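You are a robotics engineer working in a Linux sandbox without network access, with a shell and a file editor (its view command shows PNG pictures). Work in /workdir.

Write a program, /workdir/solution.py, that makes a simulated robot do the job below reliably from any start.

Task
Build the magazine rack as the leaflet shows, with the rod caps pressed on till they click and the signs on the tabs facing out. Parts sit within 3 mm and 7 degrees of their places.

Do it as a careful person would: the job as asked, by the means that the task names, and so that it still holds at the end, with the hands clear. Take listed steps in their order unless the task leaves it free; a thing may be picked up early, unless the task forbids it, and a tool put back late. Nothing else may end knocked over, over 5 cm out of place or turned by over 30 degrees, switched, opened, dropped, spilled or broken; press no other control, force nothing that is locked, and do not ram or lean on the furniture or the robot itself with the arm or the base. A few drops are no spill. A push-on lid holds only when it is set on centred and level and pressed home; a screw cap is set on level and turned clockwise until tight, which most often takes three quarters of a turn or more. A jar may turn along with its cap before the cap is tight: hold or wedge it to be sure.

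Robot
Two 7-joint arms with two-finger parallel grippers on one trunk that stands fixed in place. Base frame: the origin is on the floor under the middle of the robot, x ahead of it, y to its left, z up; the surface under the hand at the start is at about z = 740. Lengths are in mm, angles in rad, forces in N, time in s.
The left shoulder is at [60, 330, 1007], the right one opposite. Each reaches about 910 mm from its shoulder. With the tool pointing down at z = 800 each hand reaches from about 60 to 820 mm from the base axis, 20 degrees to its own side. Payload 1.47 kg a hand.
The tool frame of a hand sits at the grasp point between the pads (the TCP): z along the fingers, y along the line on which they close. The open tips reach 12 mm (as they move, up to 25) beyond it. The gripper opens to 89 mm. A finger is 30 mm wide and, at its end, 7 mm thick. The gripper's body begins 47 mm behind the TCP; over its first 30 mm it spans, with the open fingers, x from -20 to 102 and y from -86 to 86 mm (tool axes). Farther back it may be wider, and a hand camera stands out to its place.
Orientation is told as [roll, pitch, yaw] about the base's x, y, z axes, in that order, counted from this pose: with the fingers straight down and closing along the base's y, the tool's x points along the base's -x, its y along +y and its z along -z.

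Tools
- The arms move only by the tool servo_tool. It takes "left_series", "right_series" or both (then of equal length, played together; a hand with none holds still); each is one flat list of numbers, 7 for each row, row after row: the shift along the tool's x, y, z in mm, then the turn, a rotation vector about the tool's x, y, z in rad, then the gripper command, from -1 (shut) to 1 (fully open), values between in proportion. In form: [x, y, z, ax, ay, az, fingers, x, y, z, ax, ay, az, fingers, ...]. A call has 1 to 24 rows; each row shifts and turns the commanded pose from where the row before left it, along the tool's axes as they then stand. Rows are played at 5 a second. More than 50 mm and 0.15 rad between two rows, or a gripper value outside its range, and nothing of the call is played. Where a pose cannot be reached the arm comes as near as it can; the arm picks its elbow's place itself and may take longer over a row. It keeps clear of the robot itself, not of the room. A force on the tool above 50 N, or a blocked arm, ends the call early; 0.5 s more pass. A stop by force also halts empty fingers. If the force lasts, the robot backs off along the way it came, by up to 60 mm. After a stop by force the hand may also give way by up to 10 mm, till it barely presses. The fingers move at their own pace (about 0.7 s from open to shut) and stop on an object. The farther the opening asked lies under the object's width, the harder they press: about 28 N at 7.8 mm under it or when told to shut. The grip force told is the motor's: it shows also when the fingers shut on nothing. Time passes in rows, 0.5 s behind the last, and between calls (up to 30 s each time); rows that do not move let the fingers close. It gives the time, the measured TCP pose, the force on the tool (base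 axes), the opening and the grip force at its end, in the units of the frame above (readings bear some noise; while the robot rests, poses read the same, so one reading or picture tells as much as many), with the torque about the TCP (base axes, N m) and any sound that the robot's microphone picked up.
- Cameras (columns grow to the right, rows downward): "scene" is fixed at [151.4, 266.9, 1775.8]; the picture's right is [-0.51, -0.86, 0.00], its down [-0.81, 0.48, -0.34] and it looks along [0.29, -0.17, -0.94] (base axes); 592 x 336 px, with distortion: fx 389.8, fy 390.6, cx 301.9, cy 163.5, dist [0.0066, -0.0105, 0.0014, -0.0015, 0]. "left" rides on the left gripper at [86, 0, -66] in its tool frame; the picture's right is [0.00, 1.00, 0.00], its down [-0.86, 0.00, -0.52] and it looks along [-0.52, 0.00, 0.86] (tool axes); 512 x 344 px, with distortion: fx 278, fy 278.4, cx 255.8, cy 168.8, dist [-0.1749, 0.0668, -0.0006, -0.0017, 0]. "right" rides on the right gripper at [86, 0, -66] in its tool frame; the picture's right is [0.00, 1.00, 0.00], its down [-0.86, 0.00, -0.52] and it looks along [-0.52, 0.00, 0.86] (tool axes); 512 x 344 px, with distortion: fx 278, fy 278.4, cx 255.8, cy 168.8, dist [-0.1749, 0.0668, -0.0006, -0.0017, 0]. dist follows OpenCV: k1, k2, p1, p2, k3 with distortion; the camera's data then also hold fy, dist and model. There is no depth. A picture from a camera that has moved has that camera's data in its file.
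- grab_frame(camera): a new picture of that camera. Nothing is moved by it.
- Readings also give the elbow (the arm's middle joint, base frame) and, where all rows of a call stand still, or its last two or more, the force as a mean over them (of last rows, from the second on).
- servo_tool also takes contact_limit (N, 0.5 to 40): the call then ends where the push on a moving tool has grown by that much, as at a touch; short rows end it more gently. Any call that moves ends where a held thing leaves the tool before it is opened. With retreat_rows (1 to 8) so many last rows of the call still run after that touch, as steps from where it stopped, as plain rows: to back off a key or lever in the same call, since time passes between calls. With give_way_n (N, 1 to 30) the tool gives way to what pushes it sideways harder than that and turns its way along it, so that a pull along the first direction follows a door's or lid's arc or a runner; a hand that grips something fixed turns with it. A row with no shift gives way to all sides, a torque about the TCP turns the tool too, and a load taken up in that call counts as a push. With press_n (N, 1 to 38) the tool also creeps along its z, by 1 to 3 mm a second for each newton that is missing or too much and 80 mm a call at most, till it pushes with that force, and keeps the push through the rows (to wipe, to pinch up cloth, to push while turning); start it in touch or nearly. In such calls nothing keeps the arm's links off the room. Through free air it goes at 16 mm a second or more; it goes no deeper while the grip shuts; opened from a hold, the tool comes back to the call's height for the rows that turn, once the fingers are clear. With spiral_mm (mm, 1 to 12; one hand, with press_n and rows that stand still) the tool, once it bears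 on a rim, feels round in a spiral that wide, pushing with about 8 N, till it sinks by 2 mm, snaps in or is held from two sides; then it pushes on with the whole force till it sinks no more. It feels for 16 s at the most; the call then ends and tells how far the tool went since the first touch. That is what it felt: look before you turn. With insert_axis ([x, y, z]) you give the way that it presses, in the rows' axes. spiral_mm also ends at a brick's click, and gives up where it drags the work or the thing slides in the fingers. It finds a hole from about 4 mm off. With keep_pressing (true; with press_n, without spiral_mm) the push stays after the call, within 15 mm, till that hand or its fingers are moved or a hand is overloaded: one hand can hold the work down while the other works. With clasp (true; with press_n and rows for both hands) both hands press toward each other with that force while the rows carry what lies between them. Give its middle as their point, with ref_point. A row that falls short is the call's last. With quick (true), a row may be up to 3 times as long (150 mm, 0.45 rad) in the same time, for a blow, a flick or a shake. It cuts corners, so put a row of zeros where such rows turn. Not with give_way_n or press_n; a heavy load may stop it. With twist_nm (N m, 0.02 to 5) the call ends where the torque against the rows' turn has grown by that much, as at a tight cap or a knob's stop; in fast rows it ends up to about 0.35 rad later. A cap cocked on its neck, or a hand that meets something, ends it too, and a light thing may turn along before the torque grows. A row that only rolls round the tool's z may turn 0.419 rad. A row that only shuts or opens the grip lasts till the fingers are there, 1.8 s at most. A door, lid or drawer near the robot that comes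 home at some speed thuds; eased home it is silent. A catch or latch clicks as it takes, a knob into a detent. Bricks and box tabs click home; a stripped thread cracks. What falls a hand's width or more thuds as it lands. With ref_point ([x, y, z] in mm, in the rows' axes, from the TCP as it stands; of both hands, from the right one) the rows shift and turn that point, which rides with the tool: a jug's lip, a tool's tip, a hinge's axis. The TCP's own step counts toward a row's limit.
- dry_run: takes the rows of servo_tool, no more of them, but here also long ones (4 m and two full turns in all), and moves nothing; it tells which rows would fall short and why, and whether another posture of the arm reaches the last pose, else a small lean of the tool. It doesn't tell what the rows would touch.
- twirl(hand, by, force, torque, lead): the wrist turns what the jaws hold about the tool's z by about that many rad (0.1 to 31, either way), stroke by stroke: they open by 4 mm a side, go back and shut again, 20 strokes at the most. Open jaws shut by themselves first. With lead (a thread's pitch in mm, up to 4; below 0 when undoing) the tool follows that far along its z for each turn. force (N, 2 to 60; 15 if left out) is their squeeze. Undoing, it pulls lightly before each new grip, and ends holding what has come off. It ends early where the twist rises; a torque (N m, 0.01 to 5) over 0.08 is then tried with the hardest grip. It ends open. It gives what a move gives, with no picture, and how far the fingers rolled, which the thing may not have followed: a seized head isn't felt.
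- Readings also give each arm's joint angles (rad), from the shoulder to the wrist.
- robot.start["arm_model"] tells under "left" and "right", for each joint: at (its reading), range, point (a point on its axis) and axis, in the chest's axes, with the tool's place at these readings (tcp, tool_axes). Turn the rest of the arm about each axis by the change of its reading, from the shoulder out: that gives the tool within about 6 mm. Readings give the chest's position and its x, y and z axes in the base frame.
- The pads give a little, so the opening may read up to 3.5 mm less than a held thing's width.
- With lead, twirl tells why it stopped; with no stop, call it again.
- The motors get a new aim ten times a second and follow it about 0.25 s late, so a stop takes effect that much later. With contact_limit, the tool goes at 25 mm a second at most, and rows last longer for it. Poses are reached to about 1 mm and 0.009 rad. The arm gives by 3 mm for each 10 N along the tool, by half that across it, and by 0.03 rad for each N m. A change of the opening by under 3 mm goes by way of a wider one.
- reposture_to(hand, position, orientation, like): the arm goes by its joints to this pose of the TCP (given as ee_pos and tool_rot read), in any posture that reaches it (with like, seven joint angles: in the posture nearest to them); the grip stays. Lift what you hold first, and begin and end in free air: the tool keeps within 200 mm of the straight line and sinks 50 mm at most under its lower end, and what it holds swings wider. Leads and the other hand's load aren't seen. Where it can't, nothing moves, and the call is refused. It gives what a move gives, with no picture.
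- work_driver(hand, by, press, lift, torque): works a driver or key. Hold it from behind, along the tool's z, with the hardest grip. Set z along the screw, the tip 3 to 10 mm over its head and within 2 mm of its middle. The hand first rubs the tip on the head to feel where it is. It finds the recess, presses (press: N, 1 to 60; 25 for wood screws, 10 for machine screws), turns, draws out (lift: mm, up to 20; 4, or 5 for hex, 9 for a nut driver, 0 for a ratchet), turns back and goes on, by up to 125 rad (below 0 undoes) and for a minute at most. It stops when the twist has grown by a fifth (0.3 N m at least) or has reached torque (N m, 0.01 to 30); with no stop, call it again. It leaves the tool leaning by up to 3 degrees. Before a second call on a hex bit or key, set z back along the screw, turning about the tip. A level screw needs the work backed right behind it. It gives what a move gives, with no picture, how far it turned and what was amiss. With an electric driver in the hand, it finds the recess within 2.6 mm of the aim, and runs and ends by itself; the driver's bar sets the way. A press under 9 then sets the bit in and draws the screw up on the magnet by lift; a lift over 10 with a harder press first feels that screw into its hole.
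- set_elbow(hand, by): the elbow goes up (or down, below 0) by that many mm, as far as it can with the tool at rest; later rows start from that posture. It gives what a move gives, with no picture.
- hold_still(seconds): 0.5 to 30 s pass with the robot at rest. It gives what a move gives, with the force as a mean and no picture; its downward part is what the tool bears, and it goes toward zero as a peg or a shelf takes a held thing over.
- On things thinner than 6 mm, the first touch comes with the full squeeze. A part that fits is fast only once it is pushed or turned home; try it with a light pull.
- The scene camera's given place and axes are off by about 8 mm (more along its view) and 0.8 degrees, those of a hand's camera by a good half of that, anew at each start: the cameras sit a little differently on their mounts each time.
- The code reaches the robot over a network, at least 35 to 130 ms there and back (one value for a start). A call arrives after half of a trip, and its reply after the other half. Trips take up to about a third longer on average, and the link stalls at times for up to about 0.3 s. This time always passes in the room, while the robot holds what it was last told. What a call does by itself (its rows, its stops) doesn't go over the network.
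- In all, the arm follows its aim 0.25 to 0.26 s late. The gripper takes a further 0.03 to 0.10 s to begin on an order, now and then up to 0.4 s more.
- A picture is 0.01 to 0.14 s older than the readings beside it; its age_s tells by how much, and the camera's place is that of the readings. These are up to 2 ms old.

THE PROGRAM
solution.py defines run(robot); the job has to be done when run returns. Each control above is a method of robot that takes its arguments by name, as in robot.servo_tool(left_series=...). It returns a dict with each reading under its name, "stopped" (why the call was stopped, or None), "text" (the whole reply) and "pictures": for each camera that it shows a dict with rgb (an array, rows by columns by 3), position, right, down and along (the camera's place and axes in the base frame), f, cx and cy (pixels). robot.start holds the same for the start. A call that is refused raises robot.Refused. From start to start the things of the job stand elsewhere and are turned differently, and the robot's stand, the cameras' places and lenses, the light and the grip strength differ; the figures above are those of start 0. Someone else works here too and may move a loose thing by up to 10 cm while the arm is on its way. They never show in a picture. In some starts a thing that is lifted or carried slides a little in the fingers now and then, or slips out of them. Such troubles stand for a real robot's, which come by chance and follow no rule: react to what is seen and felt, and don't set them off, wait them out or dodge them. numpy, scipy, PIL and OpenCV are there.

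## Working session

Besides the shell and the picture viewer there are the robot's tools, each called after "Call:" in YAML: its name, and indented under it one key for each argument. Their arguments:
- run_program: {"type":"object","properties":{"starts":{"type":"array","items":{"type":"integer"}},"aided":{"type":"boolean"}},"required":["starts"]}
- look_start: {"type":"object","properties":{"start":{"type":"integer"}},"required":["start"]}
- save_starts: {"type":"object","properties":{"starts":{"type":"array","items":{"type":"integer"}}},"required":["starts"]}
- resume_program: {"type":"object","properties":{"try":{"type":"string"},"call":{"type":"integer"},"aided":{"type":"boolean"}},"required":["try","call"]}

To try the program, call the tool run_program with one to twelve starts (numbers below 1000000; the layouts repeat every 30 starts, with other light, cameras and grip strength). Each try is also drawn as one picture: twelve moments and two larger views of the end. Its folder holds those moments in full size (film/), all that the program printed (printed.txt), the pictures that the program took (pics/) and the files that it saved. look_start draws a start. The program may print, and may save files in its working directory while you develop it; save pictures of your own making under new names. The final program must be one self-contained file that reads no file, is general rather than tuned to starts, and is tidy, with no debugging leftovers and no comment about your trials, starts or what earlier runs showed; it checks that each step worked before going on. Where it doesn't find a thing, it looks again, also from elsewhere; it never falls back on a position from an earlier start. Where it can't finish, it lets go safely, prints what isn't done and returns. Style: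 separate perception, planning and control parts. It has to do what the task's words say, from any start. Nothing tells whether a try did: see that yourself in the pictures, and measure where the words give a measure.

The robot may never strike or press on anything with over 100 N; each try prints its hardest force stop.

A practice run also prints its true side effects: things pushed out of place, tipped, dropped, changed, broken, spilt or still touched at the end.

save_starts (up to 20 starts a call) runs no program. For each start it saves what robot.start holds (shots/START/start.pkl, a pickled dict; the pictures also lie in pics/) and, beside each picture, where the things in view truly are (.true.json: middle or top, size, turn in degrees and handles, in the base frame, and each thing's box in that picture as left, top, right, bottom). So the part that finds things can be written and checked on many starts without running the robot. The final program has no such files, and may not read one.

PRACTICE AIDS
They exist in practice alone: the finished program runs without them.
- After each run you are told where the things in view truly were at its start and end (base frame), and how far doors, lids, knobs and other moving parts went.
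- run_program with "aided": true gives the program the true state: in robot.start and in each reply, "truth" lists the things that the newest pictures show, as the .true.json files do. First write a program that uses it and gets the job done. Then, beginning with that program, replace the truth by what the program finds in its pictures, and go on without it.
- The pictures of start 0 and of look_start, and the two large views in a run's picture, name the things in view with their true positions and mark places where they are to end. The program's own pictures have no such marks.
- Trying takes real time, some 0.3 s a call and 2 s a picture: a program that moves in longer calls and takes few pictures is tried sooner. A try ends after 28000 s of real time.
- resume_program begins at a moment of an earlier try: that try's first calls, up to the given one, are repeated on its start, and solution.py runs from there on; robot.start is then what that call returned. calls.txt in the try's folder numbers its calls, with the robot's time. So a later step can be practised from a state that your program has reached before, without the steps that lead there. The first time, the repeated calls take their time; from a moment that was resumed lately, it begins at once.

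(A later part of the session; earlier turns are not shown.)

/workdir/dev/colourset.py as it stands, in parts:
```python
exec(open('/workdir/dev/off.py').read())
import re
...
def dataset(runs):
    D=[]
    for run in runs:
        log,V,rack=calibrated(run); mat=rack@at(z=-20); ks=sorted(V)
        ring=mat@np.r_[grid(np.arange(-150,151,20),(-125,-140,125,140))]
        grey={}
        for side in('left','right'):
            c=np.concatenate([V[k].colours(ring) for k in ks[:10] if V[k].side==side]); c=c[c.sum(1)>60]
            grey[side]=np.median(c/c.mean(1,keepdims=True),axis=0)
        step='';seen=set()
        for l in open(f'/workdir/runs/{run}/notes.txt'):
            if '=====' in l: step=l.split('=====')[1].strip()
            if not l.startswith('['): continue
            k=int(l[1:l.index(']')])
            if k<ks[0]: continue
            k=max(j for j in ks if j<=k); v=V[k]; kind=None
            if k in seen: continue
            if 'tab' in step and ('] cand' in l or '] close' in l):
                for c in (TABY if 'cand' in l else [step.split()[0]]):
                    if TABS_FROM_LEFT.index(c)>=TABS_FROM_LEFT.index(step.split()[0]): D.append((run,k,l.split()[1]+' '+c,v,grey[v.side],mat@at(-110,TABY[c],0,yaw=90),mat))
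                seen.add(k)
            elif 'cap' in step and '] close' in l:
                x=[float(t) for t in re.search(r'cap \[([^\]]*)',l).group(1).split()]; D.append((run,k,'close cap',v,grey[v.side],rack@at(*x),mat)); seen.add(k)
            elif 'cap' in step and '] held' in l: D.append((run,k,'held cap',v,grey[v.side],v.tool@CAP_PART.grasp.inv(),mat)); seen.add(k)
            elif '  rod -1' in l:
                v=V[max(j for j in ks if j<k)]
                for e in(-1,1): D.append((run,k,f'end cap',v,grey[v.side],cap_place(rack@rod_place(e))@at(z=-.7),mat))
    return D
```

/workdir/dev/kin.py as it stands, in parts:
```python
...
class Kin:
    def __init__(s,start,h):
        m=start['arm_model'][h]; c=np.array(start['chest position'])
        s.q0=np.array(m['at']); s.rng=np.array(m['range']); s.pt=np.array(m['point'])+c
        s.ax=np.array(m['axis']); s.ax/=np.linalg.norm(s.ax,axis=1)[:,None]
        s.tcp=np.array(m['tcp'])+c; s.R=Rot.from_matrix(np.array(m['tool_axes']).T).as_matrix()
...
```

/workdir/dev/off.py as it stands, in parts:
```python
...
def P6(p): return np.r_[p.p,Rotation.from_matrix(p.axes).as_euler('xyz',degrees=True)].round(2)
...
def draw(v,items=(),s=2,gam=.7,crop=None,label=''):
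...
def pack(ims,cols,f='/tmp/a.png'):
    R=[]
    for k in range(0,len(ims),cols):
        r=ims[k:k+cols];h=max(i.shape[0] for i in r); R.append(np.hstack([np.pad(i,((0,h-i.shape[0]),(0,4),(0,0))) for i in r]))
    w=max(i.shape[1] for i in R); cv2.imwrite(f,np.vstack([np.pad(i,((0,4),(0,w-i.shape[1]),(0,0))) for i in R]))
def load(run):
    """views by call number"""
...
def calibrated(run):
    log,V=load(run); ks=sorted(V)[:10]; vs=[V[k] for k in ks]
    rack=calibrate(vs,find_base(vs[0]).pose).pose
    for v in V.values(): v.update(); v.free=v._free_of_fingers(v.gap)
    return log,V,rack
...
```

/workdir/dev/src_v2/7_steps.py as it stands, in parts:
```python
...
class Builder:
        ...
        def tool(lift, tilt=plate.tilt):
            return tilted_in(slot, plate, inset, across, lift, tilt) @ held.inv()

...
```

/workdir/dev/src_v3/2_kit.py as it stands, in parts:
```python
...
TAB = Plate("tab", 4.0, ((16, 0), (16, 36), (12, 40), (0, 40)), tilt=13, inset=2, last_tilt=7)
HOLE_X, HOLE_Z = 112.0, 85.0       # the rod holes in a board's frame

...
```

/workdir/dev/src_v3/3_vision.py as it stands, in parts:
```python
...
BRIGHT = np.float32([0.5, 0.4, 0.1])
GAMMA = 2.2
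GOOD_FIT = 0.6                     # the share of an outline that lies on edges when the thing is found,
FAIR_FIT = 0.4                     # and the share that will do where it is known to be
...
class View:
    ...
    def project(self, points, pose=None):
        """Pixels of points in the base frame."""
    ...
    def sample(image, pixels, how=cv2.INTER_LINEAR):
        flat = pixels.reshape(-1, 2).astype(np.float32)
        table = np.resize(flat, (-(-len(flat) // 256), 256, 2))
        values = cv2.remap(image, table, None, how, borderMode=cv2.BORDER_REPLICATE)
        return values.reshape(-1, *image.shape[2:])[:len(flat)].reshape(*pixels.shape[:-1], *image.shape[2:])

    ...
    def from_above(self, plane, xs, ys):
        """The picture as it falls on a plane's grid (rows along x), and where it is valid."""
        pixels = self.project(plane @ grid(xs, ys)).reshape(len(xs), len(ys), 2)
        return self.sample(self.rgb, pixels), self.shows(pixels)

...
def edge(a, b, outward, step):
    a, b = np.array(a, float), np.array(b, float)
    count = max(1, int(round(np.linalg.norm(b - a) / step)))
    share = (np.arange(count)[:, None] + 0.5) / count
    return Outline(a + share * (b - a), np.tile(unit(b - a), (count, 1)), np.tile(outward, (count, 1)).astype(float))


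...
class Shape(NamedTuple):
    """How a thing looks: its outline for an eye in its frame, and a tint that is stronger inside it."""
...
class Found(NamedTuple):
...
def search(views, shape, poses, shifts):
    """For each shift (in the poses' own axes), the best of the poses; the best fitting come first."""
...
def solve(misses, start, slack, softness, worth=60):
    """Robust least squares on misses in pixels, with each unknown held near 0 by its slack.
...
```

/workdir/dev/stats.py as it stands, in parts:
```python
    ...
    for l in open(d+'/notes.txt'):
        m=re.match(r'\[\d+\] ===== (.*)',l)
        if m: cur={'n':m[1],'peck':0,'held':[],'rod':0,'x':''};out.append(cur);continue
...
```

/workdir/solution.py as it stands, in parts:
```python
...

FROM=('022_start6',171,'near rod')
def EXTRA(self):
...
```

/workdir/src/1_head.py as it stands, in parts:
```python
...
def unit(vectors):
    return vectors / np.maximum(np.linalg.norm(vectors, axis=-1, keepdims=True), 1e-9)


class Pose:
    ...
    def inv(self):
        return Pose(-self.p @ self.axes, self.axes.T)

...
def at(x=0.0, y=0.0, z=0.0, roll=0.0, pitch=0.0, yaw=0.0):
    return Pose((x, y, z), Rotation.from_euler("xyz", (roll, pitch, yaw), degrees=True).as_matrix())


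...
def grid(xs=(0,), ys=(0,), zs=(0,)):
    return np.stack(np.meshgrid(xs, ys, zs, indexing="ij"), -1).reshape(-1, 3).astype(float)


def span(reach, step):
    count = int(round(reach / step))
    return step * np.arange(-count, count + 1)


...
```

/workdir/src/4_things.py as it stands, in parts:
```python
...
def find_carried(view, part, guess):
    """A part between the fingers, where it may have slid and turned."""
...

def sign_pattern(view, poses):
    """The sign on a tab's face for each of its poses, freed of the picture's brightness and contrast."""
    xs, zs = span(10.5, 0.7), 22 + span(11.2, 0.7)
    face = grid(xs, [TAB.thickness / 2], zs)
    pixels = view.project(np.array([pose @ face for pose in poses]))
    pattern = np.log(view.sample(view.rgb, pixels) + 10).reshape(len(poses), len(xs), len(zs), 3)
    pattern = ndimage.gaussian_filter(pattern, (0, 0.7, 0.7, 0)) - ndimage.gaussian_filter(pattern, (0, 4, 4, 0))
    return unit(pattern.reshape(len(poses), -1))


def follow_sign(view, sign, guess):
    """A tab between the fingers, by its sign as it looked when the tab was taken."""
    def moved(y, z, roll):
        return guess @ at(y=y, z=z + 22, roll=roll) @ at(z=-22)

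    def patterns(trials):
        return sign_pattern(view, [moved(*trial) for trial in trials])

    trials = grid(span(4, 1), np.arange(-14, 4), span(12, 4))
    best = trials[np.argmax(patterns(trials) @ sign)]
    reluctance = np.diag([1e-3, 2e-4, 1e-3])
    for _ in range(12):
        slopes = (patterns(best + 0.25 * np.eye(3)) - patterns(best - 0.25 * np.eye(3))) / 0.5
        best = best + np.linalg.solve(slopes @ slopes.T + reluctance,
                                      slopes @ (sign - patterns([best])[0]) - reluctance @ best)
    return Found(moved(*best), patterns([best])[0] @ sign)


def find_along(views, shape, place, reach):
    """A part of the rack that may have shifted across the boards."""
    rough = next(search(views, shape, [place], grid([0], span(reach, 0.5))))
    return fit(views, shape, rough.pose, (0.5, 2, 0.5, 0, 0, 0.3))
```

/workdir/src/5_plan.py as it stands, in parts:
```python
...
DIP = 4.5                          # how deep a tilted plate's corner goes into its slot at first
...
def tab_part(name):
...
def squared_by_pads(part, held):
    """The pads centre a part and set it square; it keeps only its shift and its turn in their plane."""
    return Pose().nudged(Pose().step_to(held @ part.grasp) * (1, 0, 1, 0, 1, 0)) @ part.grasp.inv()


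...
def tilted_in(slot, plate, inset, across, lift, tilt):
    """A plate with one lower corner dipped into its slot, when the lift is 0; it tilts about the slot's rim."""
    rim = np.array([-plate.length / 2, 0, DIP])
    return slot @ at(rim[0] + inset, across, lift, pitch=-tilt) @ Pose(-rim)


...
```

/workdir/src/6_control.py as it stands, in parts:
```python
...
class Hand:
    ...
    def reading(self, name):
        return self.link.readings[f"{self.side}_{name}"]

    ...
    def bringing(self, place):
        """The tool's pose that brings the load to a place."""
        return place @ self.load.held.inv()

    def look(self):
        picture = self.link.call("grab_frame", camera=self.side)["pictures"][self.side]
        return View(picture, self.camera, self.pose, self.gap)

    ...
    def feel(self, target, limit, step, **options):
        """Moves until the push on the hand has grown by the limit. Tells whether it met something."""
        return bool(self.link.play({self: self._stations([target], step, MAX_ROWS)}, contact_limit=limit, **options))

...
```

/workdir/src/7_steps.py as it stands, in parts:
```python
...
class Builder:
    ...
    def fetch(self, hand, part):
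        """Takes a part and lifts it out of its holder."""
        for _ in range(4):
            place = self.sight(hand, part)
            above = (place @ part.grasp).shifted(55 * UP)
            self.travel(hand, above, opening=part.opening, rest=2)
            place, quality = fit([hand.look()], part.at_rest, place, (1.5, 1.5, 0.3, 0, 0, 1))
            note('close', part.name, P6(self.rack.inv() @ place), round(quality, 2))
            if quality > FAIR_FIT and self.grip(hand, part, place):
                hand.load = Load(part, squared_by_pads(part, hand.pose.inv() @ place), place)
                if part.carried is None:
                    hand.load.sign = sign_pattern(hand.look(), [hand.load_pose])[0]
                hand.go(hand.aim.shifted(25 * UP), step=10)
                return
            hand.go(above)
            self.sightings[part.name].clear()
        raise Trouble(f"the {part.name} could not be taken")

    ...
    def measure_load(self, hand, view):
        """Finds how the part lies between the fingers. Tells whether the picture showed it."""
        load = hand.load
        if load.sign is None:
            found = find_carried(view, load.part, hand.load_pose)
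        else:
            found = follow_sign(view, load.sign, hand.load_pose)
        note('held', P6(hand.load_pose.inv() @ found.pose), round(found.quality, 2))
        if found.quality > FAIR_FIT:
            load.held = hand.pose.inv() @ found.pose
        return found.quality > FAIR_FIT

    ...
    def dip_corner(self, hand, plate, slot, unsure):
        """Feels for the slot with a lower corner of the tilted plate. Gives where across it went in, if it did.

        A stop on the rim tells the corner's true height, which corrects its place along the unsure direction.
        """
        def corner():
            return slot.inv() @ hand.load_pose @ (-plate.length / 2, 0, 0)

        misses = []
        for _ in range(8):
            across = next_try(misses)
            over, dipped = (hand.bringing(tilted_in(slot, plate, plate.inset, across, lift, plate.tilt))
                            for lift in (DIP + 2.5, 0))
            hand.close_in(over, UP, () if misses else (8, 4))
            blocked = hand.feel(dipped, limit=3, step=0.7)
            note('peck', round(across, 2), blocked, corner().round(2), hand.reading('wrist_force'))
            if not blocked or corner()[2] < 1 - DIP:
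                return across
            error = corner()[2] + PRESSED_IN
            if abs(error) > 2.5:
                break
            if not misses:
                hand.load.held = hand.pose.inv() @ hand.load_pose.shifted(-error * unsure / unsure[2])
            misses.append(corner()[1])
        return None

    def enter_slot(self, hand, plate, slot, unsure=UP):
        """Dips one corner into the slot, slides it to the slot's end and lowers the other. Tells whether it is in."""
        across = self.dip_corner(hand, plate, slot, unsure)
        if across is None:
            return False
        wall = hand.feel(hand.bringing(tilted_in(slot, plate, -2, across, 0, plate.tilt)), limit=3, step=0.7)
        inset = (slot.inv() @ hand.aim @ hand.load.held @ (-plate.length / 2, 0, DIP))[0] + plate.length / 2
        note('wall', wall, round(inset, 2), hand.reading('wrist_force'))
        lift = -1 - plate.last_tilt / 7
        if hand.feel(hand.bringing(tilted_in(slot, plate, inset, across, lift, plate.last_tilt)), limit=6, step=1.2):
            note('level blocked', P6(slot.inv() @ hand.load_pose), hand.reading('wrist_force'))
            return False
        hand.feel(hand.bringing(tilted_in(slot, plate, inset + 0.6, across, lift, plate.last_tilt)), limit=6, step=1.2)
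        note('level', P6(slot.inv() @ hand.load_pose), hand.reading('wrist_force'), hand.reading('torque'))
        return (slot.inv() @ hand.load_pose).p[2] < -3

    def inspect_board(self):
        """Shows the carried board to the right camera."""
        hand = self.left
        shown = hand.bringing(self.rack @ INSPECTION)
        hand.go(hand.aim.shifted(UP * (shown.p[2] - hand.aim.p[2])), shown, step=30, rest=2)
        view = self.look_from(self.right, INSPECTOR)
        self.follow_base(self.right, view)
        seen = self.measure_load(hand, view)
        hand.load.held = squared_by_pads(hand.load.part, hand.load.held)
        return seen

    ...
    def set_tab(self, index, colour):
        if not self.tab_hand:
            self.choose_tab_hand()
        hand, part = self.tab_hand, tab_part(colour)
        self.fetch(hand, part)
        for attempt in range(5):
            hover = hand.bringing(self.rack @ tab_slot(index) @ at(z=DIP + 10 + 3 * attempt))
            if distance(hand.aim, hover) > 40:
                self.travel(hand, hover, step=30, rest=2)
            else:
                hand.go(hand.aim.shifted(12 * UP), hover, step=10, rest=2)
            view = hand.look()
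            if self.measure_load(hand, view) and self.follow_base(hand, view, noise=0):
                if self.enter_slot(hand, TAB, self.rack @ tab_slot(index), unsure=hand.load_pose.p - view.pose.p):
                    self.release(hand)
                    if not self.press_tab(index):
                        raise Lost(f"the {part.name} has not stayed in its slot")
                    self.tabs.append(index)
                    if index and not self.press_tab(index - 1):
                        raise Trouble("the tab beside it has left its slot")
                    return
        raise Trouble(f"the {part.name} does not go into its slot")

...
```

```bash
cd /workdir && cat > /tmp/t1.py <<'E'
exec(open('dev/off.py').read())
import re
def note(*a): pass
D=[]
for d in sorted(glob.glob('runs/022_*')):
    run=d[5:]
    if run=='022_start6': continue
    log,V=load(run); on=False
    for l in open(f'runs/{run}/notes.txt'):
        m=re.match(r'\[\d+\] ===== (.*)',l)
        if m: on='tab' in m[1]; name=m[1].split()[0]
        m=re.match(r'\[(\d+)\] grip 0 \S+ \[(.*)\]',l)
        if on and m:
            part=tab_part(name); g=np.array(m[2].split(),float); held=squared_by_pads(part,(part.grasp@at(*g)).inv()); ref=V[int(m[1])+1]
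        m=re.match(r'\[(\d+)\] held',l)
        if on and m:
            v=V[int(m[1])]
            for w in (v,ref): w._slopes={}
            D.append((run,name,ref,v,held))
pickle.dump(D,open('/tmp/D.pk','wb'))
ims=[]
for run,name,ref,v,held in D:
    if run=='022_start13':
        for w in (ref,v): ims.append(draw(w,[(Shape(lambda e:edge((-16,2,0),(16,2,0),(0,0,1),8)),w.tool@held),(Shape(lambda e:edge((-16,2,40),(16,2,40),(0,0,1),8)),w.tool@held)],s=2,crop=12,gam=.6))
pack(ims,7)
E
python3 /tmp/t1.py; cat > /tmp/t2.py <<'E'
exec(open('dev/off.py').read())
D=pickle.load(open('/tmp/D.pk','rb'))
def make(lum,s1,s2,f):
    def sp(view, poses):
        xs, zs = span(10.5, 0.7), 22 + span(11.2, 0.7)
        face = grid(xs, [TAB.thickness / 2], zs)
        pixels = view.project(np.array([pose @ face for pose in poses]))
        im=view.rgb if not lum else (view.rgb@np.float32([.3,.59,.11]))[...,None]
        pattern = f(view.sample(im[...,0] if lum else im, pixels)).reshape(len(poses), len(xs), len(zs), -1)
        pattern = ndimage.gaussian_filter(pattern, (0, s1, s1, 0)) - ndimage.gaussian_filter(pattern, (0, s2, s2, 0))
        return unit(pattern.reshape(len(poses), -1))
    return sp
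lg=lambda a:np.log(a+10); lin=lambda a:(a/255)**2.2
for o in ((0,.7,4,lg),(1,.7,4,lg),(1,.7,2,lg),(1,.7,2,lambda a:a),(1,.7,2,lin)):
    sign_pattern=make(*o); R={}
    for run,name,ref,v,held in D:
        sign=sign_pattern(ref,[ref.tool@held])[0]; g=v.tool@held
        f=follow_sign(v,sign,g); R.setdefault(name,[]).append(np.r_[P6(g.inv()@f.pose)[1:4],f.quality])
    print(o[:3],*(f"{k} rms{np.sqrt((np.array(r)[:,:3]**2).mean(0)).round(2)} max{np.abs(np.array(r)[:,2-1]).max():.1f} q{np.array(r)[:,3].min():.2f}|" for k,r in R.items()))
E
python3 /tmp/t2.py
```

```text
(0, 0.7, 4) green rms[0.68 0.5  0.6 ] max1.0 q0.76| pink rms[0.58 0.49 0.92] max1.0 q0.80| yellow rms[0.51 0.26 0.42] max0.5 q0.83| blue rms[0.3  0.26 0.33] max0.5 q0.87|
(1, 0.7, 4) green rms[0.64 0.51 0.66] max1.0 q0.80| pink rms[0.54 0.42 0.97] max0.8 q0.82| yellow rms[0.62 0.22 0.86] max0.4 q0.66| blue rms[0.25 0.24 0.36] max0.5 q0.89|
(1, 0.7, 2) green rms[0.48 0.42 0.61] max0.8 q0.81| pink rms[0.46 0.44 0.62] max0.7 q0.84| yellow rms[0.31 0.19 0.41] max0.3 q0.78| blue rms[0.31 0.3  0.45] max0.5 q0.93|
(1, 0.7, 2) green rms[0.55 0.45 0.62] max0.8 q0.80| pink rms[0.72 0.53 0.61] max1.0 q0.85| yellow rms[0.34 0.2  0.38] max0.4 q0.83| blue rms[0.44 0.38 0.44] max0.6 q0.91|
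(1, 0.7, 2) green rms[0.77 0.7  1.27] max1.6 q0.72| pink rms[1.21 0.92 1.04] max2.2 q0.72| yellow rms[0.77 0.5  0.61] max0.9 q0.72| blue rms[0.98 0.84 0.88] max1.6 q0.78|
```

View /tmp/a.png

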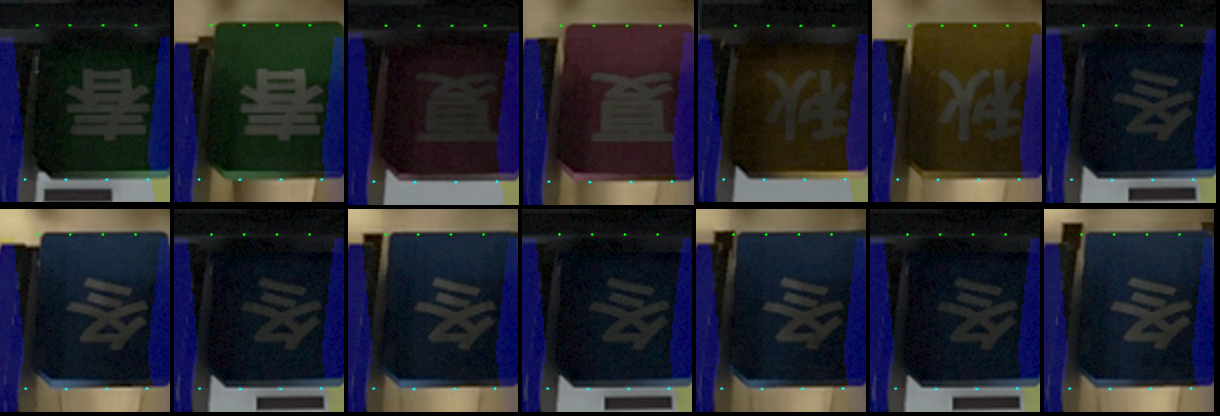

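```bash
cd /workdir && python3 - <<'E'
p='src/4_things.py'; s=open(p).read()
a=s.index('def sign_pattern'); b=s.index('def find_along')
s=s[:a]+'''def sign_pattern(view, poses):
    """The sign on a tab's face for each of its poses, freed of the picture's brightness and contrast."""
    xs, zs = span(10.5, 0.7), SIGN_Z + span(11.2, 0.7)
    face = grid(xs, [TAB.thickness / 2], zs)
    pixels = view.project(np.array([pose @ face for pose in poses]))
    pattern = np.log(view.sample(view.rgb @ LUMA, pixels) + 10).reshape(len(poses), len(xs), len(zs))
    pattern = ndimage.gaussian_filter(pattern, (0, 0.7, 0.7)) - ndimage.gaussian_filter(pattern, (0, 2, 2))
    return unit(pattern.reshape(len(poses), -1))


def follow_sign(view, sign, guess):
    """A tab between the fingers, by its sign as it looked when the tab was taken."""
    def moved(x, y, z, roll):
        return guess @ at(x, y, z + SIGN_Z, roll=roll) @ at(z=-SIGN_Z)

    def patterns(trials):
        return sign_pattern(view, [moved(*trial) for trial in trials])

    trials = np.insert(grid(span(4, 0.8), np.arange(-14, 4, 0.7), span(12, 4)), 0, 0, axis=1)
    best = trials[np.argmax(patterns(trials) @ sign)]
    reluctance = np.diag([1e-2, 2e-3, 4e-4, 2e-3])
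    for _ in range(12):
        slopes = (patterns(best + 0.25 * np.eye(4)) - patterns(best - 0.25 * np.eye(4))) / 0.5
        best = best + np.linalg.solve(slopes @ slopes.T + reluctance,
                                      slopes @ (sign - patterns([best])[0]) - reluctance @ best)
    return Found(moved(*best), patterns([best])[0] @ sign)


'''+s[b:]
open(p,'w').write(s)
p='src/2_kit.py'; s=open(p).read()
s=s.replace("HOLE_X, HOLE_Z","SIGN_Z = 22.0                      # the middle of a tab's sign\nHOLE_X, HOLE_Z")
open(p,'w').write(s)
p='src/3_vision.py'; s=open(p).read()
s=s.replace("GAMMA = 2.2","LUMA = np.float32([0.3, 0.59, 0.11])\nGAMMA = 2.2")
open(p,'w').write(s)
p='src/7_steps.py'; s=open(p).read()
s=s.replace('''                    hand.load.sign = sign_pattern(hand.look(), [hand.load_pose])[0]
''','''                    view = hand.look()
                    hand.load.sign = sign_pattern(view, [view.tool @ hand.load.held])[0]
''')
a=s.index("        load = hand.load\n        if load.sign is None"); b=s.index("        return found.quality > FAIR_FIT")
s=s[:a]+'''        load, tool = hand.load, view.tool if view.camera is hand.camera else hand.pose
        guess = tool @ load.held
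        found = find_carried(view, load.part, guess) if load.sign is None else follow_sign(view, load.sign, guess)
        note('held', P6(guess.inv() @ found.pose), round(found.quality, 2))
        if found.quality > FAIR_FIT:
            load.held = tool.inv() @ found.pose
'''+s[b:]
a=s.index("        if hand.feel(hand.bringing(tilted_in(slot, plate, inset, across, lift"); b=s.index("    def inspect_board")
s=s[:a]+'''        for slack in (0, 0.6):
            hand.feel(hand.bringing(tilted_in(slot, plate, inset + slack, across, lift, plate.last_tilt)), limit=6, step=1.2)
            note('level', P6(slot.inv() @ hand.load_pose), hand.reading('wrist_force'), hand.reading('torque'))
            if (slot.inv() @ hand.load_pose @ (plate.length / 2, 0, 0))[2] > -1.4:
                return False
        return True

'''+s[b:]
s=s.replace("corner()[2] < 1 - DIP","corner()[2] < 1.7 - DIP")
open(p,'w').write(s)
E
sed -i 's/log,V=load(run); on=False/log,V,_=calibrated(run); on=False/' /tmp/t1.py; python3 /tmp/t1.py; cat > /tmp/t2.py <<'E'
exec(open('dev/off.py').read())
D=pickle.load(open('/tmp/D.pk','rb'))
R={}
for run,name,ref,v,held in D:
    sign=sign_pattern(ref,[ref.tool@held])[0]; g=v.tool@held
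    f=follow_sign(v,sign,g); f2=follow_sign(v,sign,g@at(y=-1,z=5.3,roll=-3)); R.setdefault(name,[]).append(np.r_[P6(g.inv()@f.pose)[:4],P6(g.inv()@f2.pose)[:4],f.quality])
for k,r in R.items(): r=np.array(r); print(k,'rms',np.sqrt((r[:,:8]**2).mean(0)).round(2),'max',np.abs(r[:,:8]).max(0),'q',r[:,8].min().round(2))
E
python3 /tmp/t2.py; grep -h "level " runs/022_*/notes.txt | python3 -c "
import sys,re,numpy as np
z=[]
for l in sys.stdin:
    v=np.array(re.search(r'level[ a-z]*\[(.*?)\]',l)[1].split(),float); L=16 if v[4]<-4 else 125; z.append((L,v[2]-L*np.sin(np.radians(v[4]))))
z=np.array(z)
for L in (16,125): print(L,np.sort(z[z[:,0]==L,1]).round(1)[[0,5,-10,-5,-3,-2,-1]])"
```

```text
green rms [0.02 0.36 0.3  0.36 0.03 0.52 0.64 1.25] max [0.04 0.81 0.62 0.76 0.06 1.17 1.17 1.93] q 0.88
pink rms [0.03 0.4  0.36 0.44 0.04 0.55 0.61 1.23] max [0.08 0.86 0.73 0.98 0.11 1.26 1.32 2.07] q 0.88
yellow rms [0.02 0.38 0.23 0.22 0.02 0.36 0.47 1.52] max [0.03 0.65 0.51 0.55 0.05 0.71 0.68 1.97] q 0.87
blue rms [0.04 0.38 0.34 0.37 0.05 0.59 0.8  1.5 ] max [0.08 0.62 0.77 0.99 0.08 0.96 1.03 1.99] q 0.94
16 [-4.2 -3.5 -2.4 -2.2 -2.  -1.9 -1.7]
125 [-6.7 -6.1 -4.2 -4.  -3.8 -3.6 -3.4]
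```

```bash
cd /workdir && sed -i 's|lift = -1 - plate.last_tilt / 7|lift = -1 - plate.last_tilt / 3.5|' src/7_steps.py && cat > /tmp/t1.py <<'E'
exec(open('dev/off.py').read())
log,V,rack=calibrated('022_start5')
for h in ('left','right'): print([np.round(j['range'],2).tolist() for j in log[0][2]['arm_model'][h]['joints']] if 'joints' in log[0][2]['arm_model'][h] else log[0][2]['arm_model'][h])
mat=rack@at(z=-20)
c=[(k,P6(rack.inv()@v.pose)[:3]) for k,v in V.items() if v.side=='left' and (rack.inv()@v.pose).p[1]>100 and k>120]
print(c)
ims=[]
for k in [k for k,_ in c][:1]+[k for k,p in c if p[1]>140][-2:]+[k for k,p in c if p[1]>105][-1:]:
    v=V[k]
    for z in (0,):
        xs=np.arange(-200,200,.7); ys=np.arange(100,420,.7)
        im,ok=v.from_above(mat@at(z=z),xs,ys); im=(255*(np.clip(im,0,255)/255)**.6).astype(np.uint8)[...,::-1].copy()
        for y in (163,211,259,307,355): cv2.line(im,(int((y-100)/.7),0),(int((y-100)/.7),12),(0,0,255))
        for x in range(-200,200,50): cv2.line(im,(0,int((x+200)/.7)),(8,int((x+200)/.7)),(0,0,255)); cv2.putText(im,str(x),(10,int((x+200)/.7)+4),0,.35,(0,255,255))
        cv2.putText(im,str(k),(200,14),0,.5,(0,255,255)); ims.append(im)
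pack(ims[:3],3)
E
python3 /tmp/t1.py
```

```text
{'at': [0.93358, -0.4283, -0.2981, 2.09474, -0.12305, 1.45927, -2.46632], 'range': [[-3.05433, 3.05433], [-2.02458, 2.05949], [-3.05433, 3.05433], [-0.05236, 3.15905], [-3.05433, 3.05433], [-1.65806, 3.10669], [-3.05433, 3.05433]], 'point': [[60.0, 330.0, 0.0], [60.0, 330.0, 0.0], [-12.4, 427.8, 266.5], [27.2, 400.3, 287.4], [305.5, 189.7, 325.7], [305.5, 189.7, 325.7], [364.9, 142.2, 228.7]], 'axis': [[0.0, 0.0, -1.0], [0.8038, 0.5949, 0.0], [0.2471, -0.3338, -0.9097], [0.6094, 0.7834, -0.122], [-0.7759, 0.6209, 0.1113], [0.6248, 0.7808, 0.0], [0.0, -0.0001, 1.0]], 'slides': [False, False, False, False, False, False, False], 'tcp': [364.9, 142.2, 78.9], 'tool_axes': [[-1.0, -0.0005, 0.0], [-0.0005, 1.0, 0.0001], [0.0, 0.0001, -1.0]]}
{'at': [1.37741, -0.59236, -0.83619, 2.21727, -0.43703, 1.36834, -2.41396], 'range': [[-3.05433, 3.05433], [-2.02458, 2.05949], [-3.05433, 3.05433], [-0.05236, 3.15905], [-3.05433, 3.05433], [-1.65806, 3.10669], [-3.05433, 3.05433]], 'point': [[60.0, -330.0, 0.0], [60.0, -330.0, 0.0], [28.6, -490.5, 243.1], [72.4, -469.4, 262.7], [355.2, -261.3, 262.7], [355.2, -261.3, 262.7], [412.0, -210.7, 165.7]], 'axis': [[0.0, 0.0, 1.0], [-0.9813, 0.1922, 0.0], [-0.1073, -0.5479, 0.8296], [-0.5394, 0.7331, 0.4144], [0.7313, 0.6517, -0.201], [-0.6654, 0.7465, -0.0003], [0.0003, -0.0001, -1.0]], 'slides': [False, False, False, False, False, False, False], 'tcp': [412.0, -210.7, 15.9], 'tool_axes': [[-1.0, -0.0004, -0.0003], [-0.0004, 1.0, -0.0001], [0.0003, -0.0001, -1.0]]}
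[(135, array([ 83.69, 205.72, 261.31])), (270, array([-94.66, 244.02, 147.83])), (305, array([128.45, 243.01, 146.83])), (325, array([ 35.42, 110.15, 393.29]))]
```

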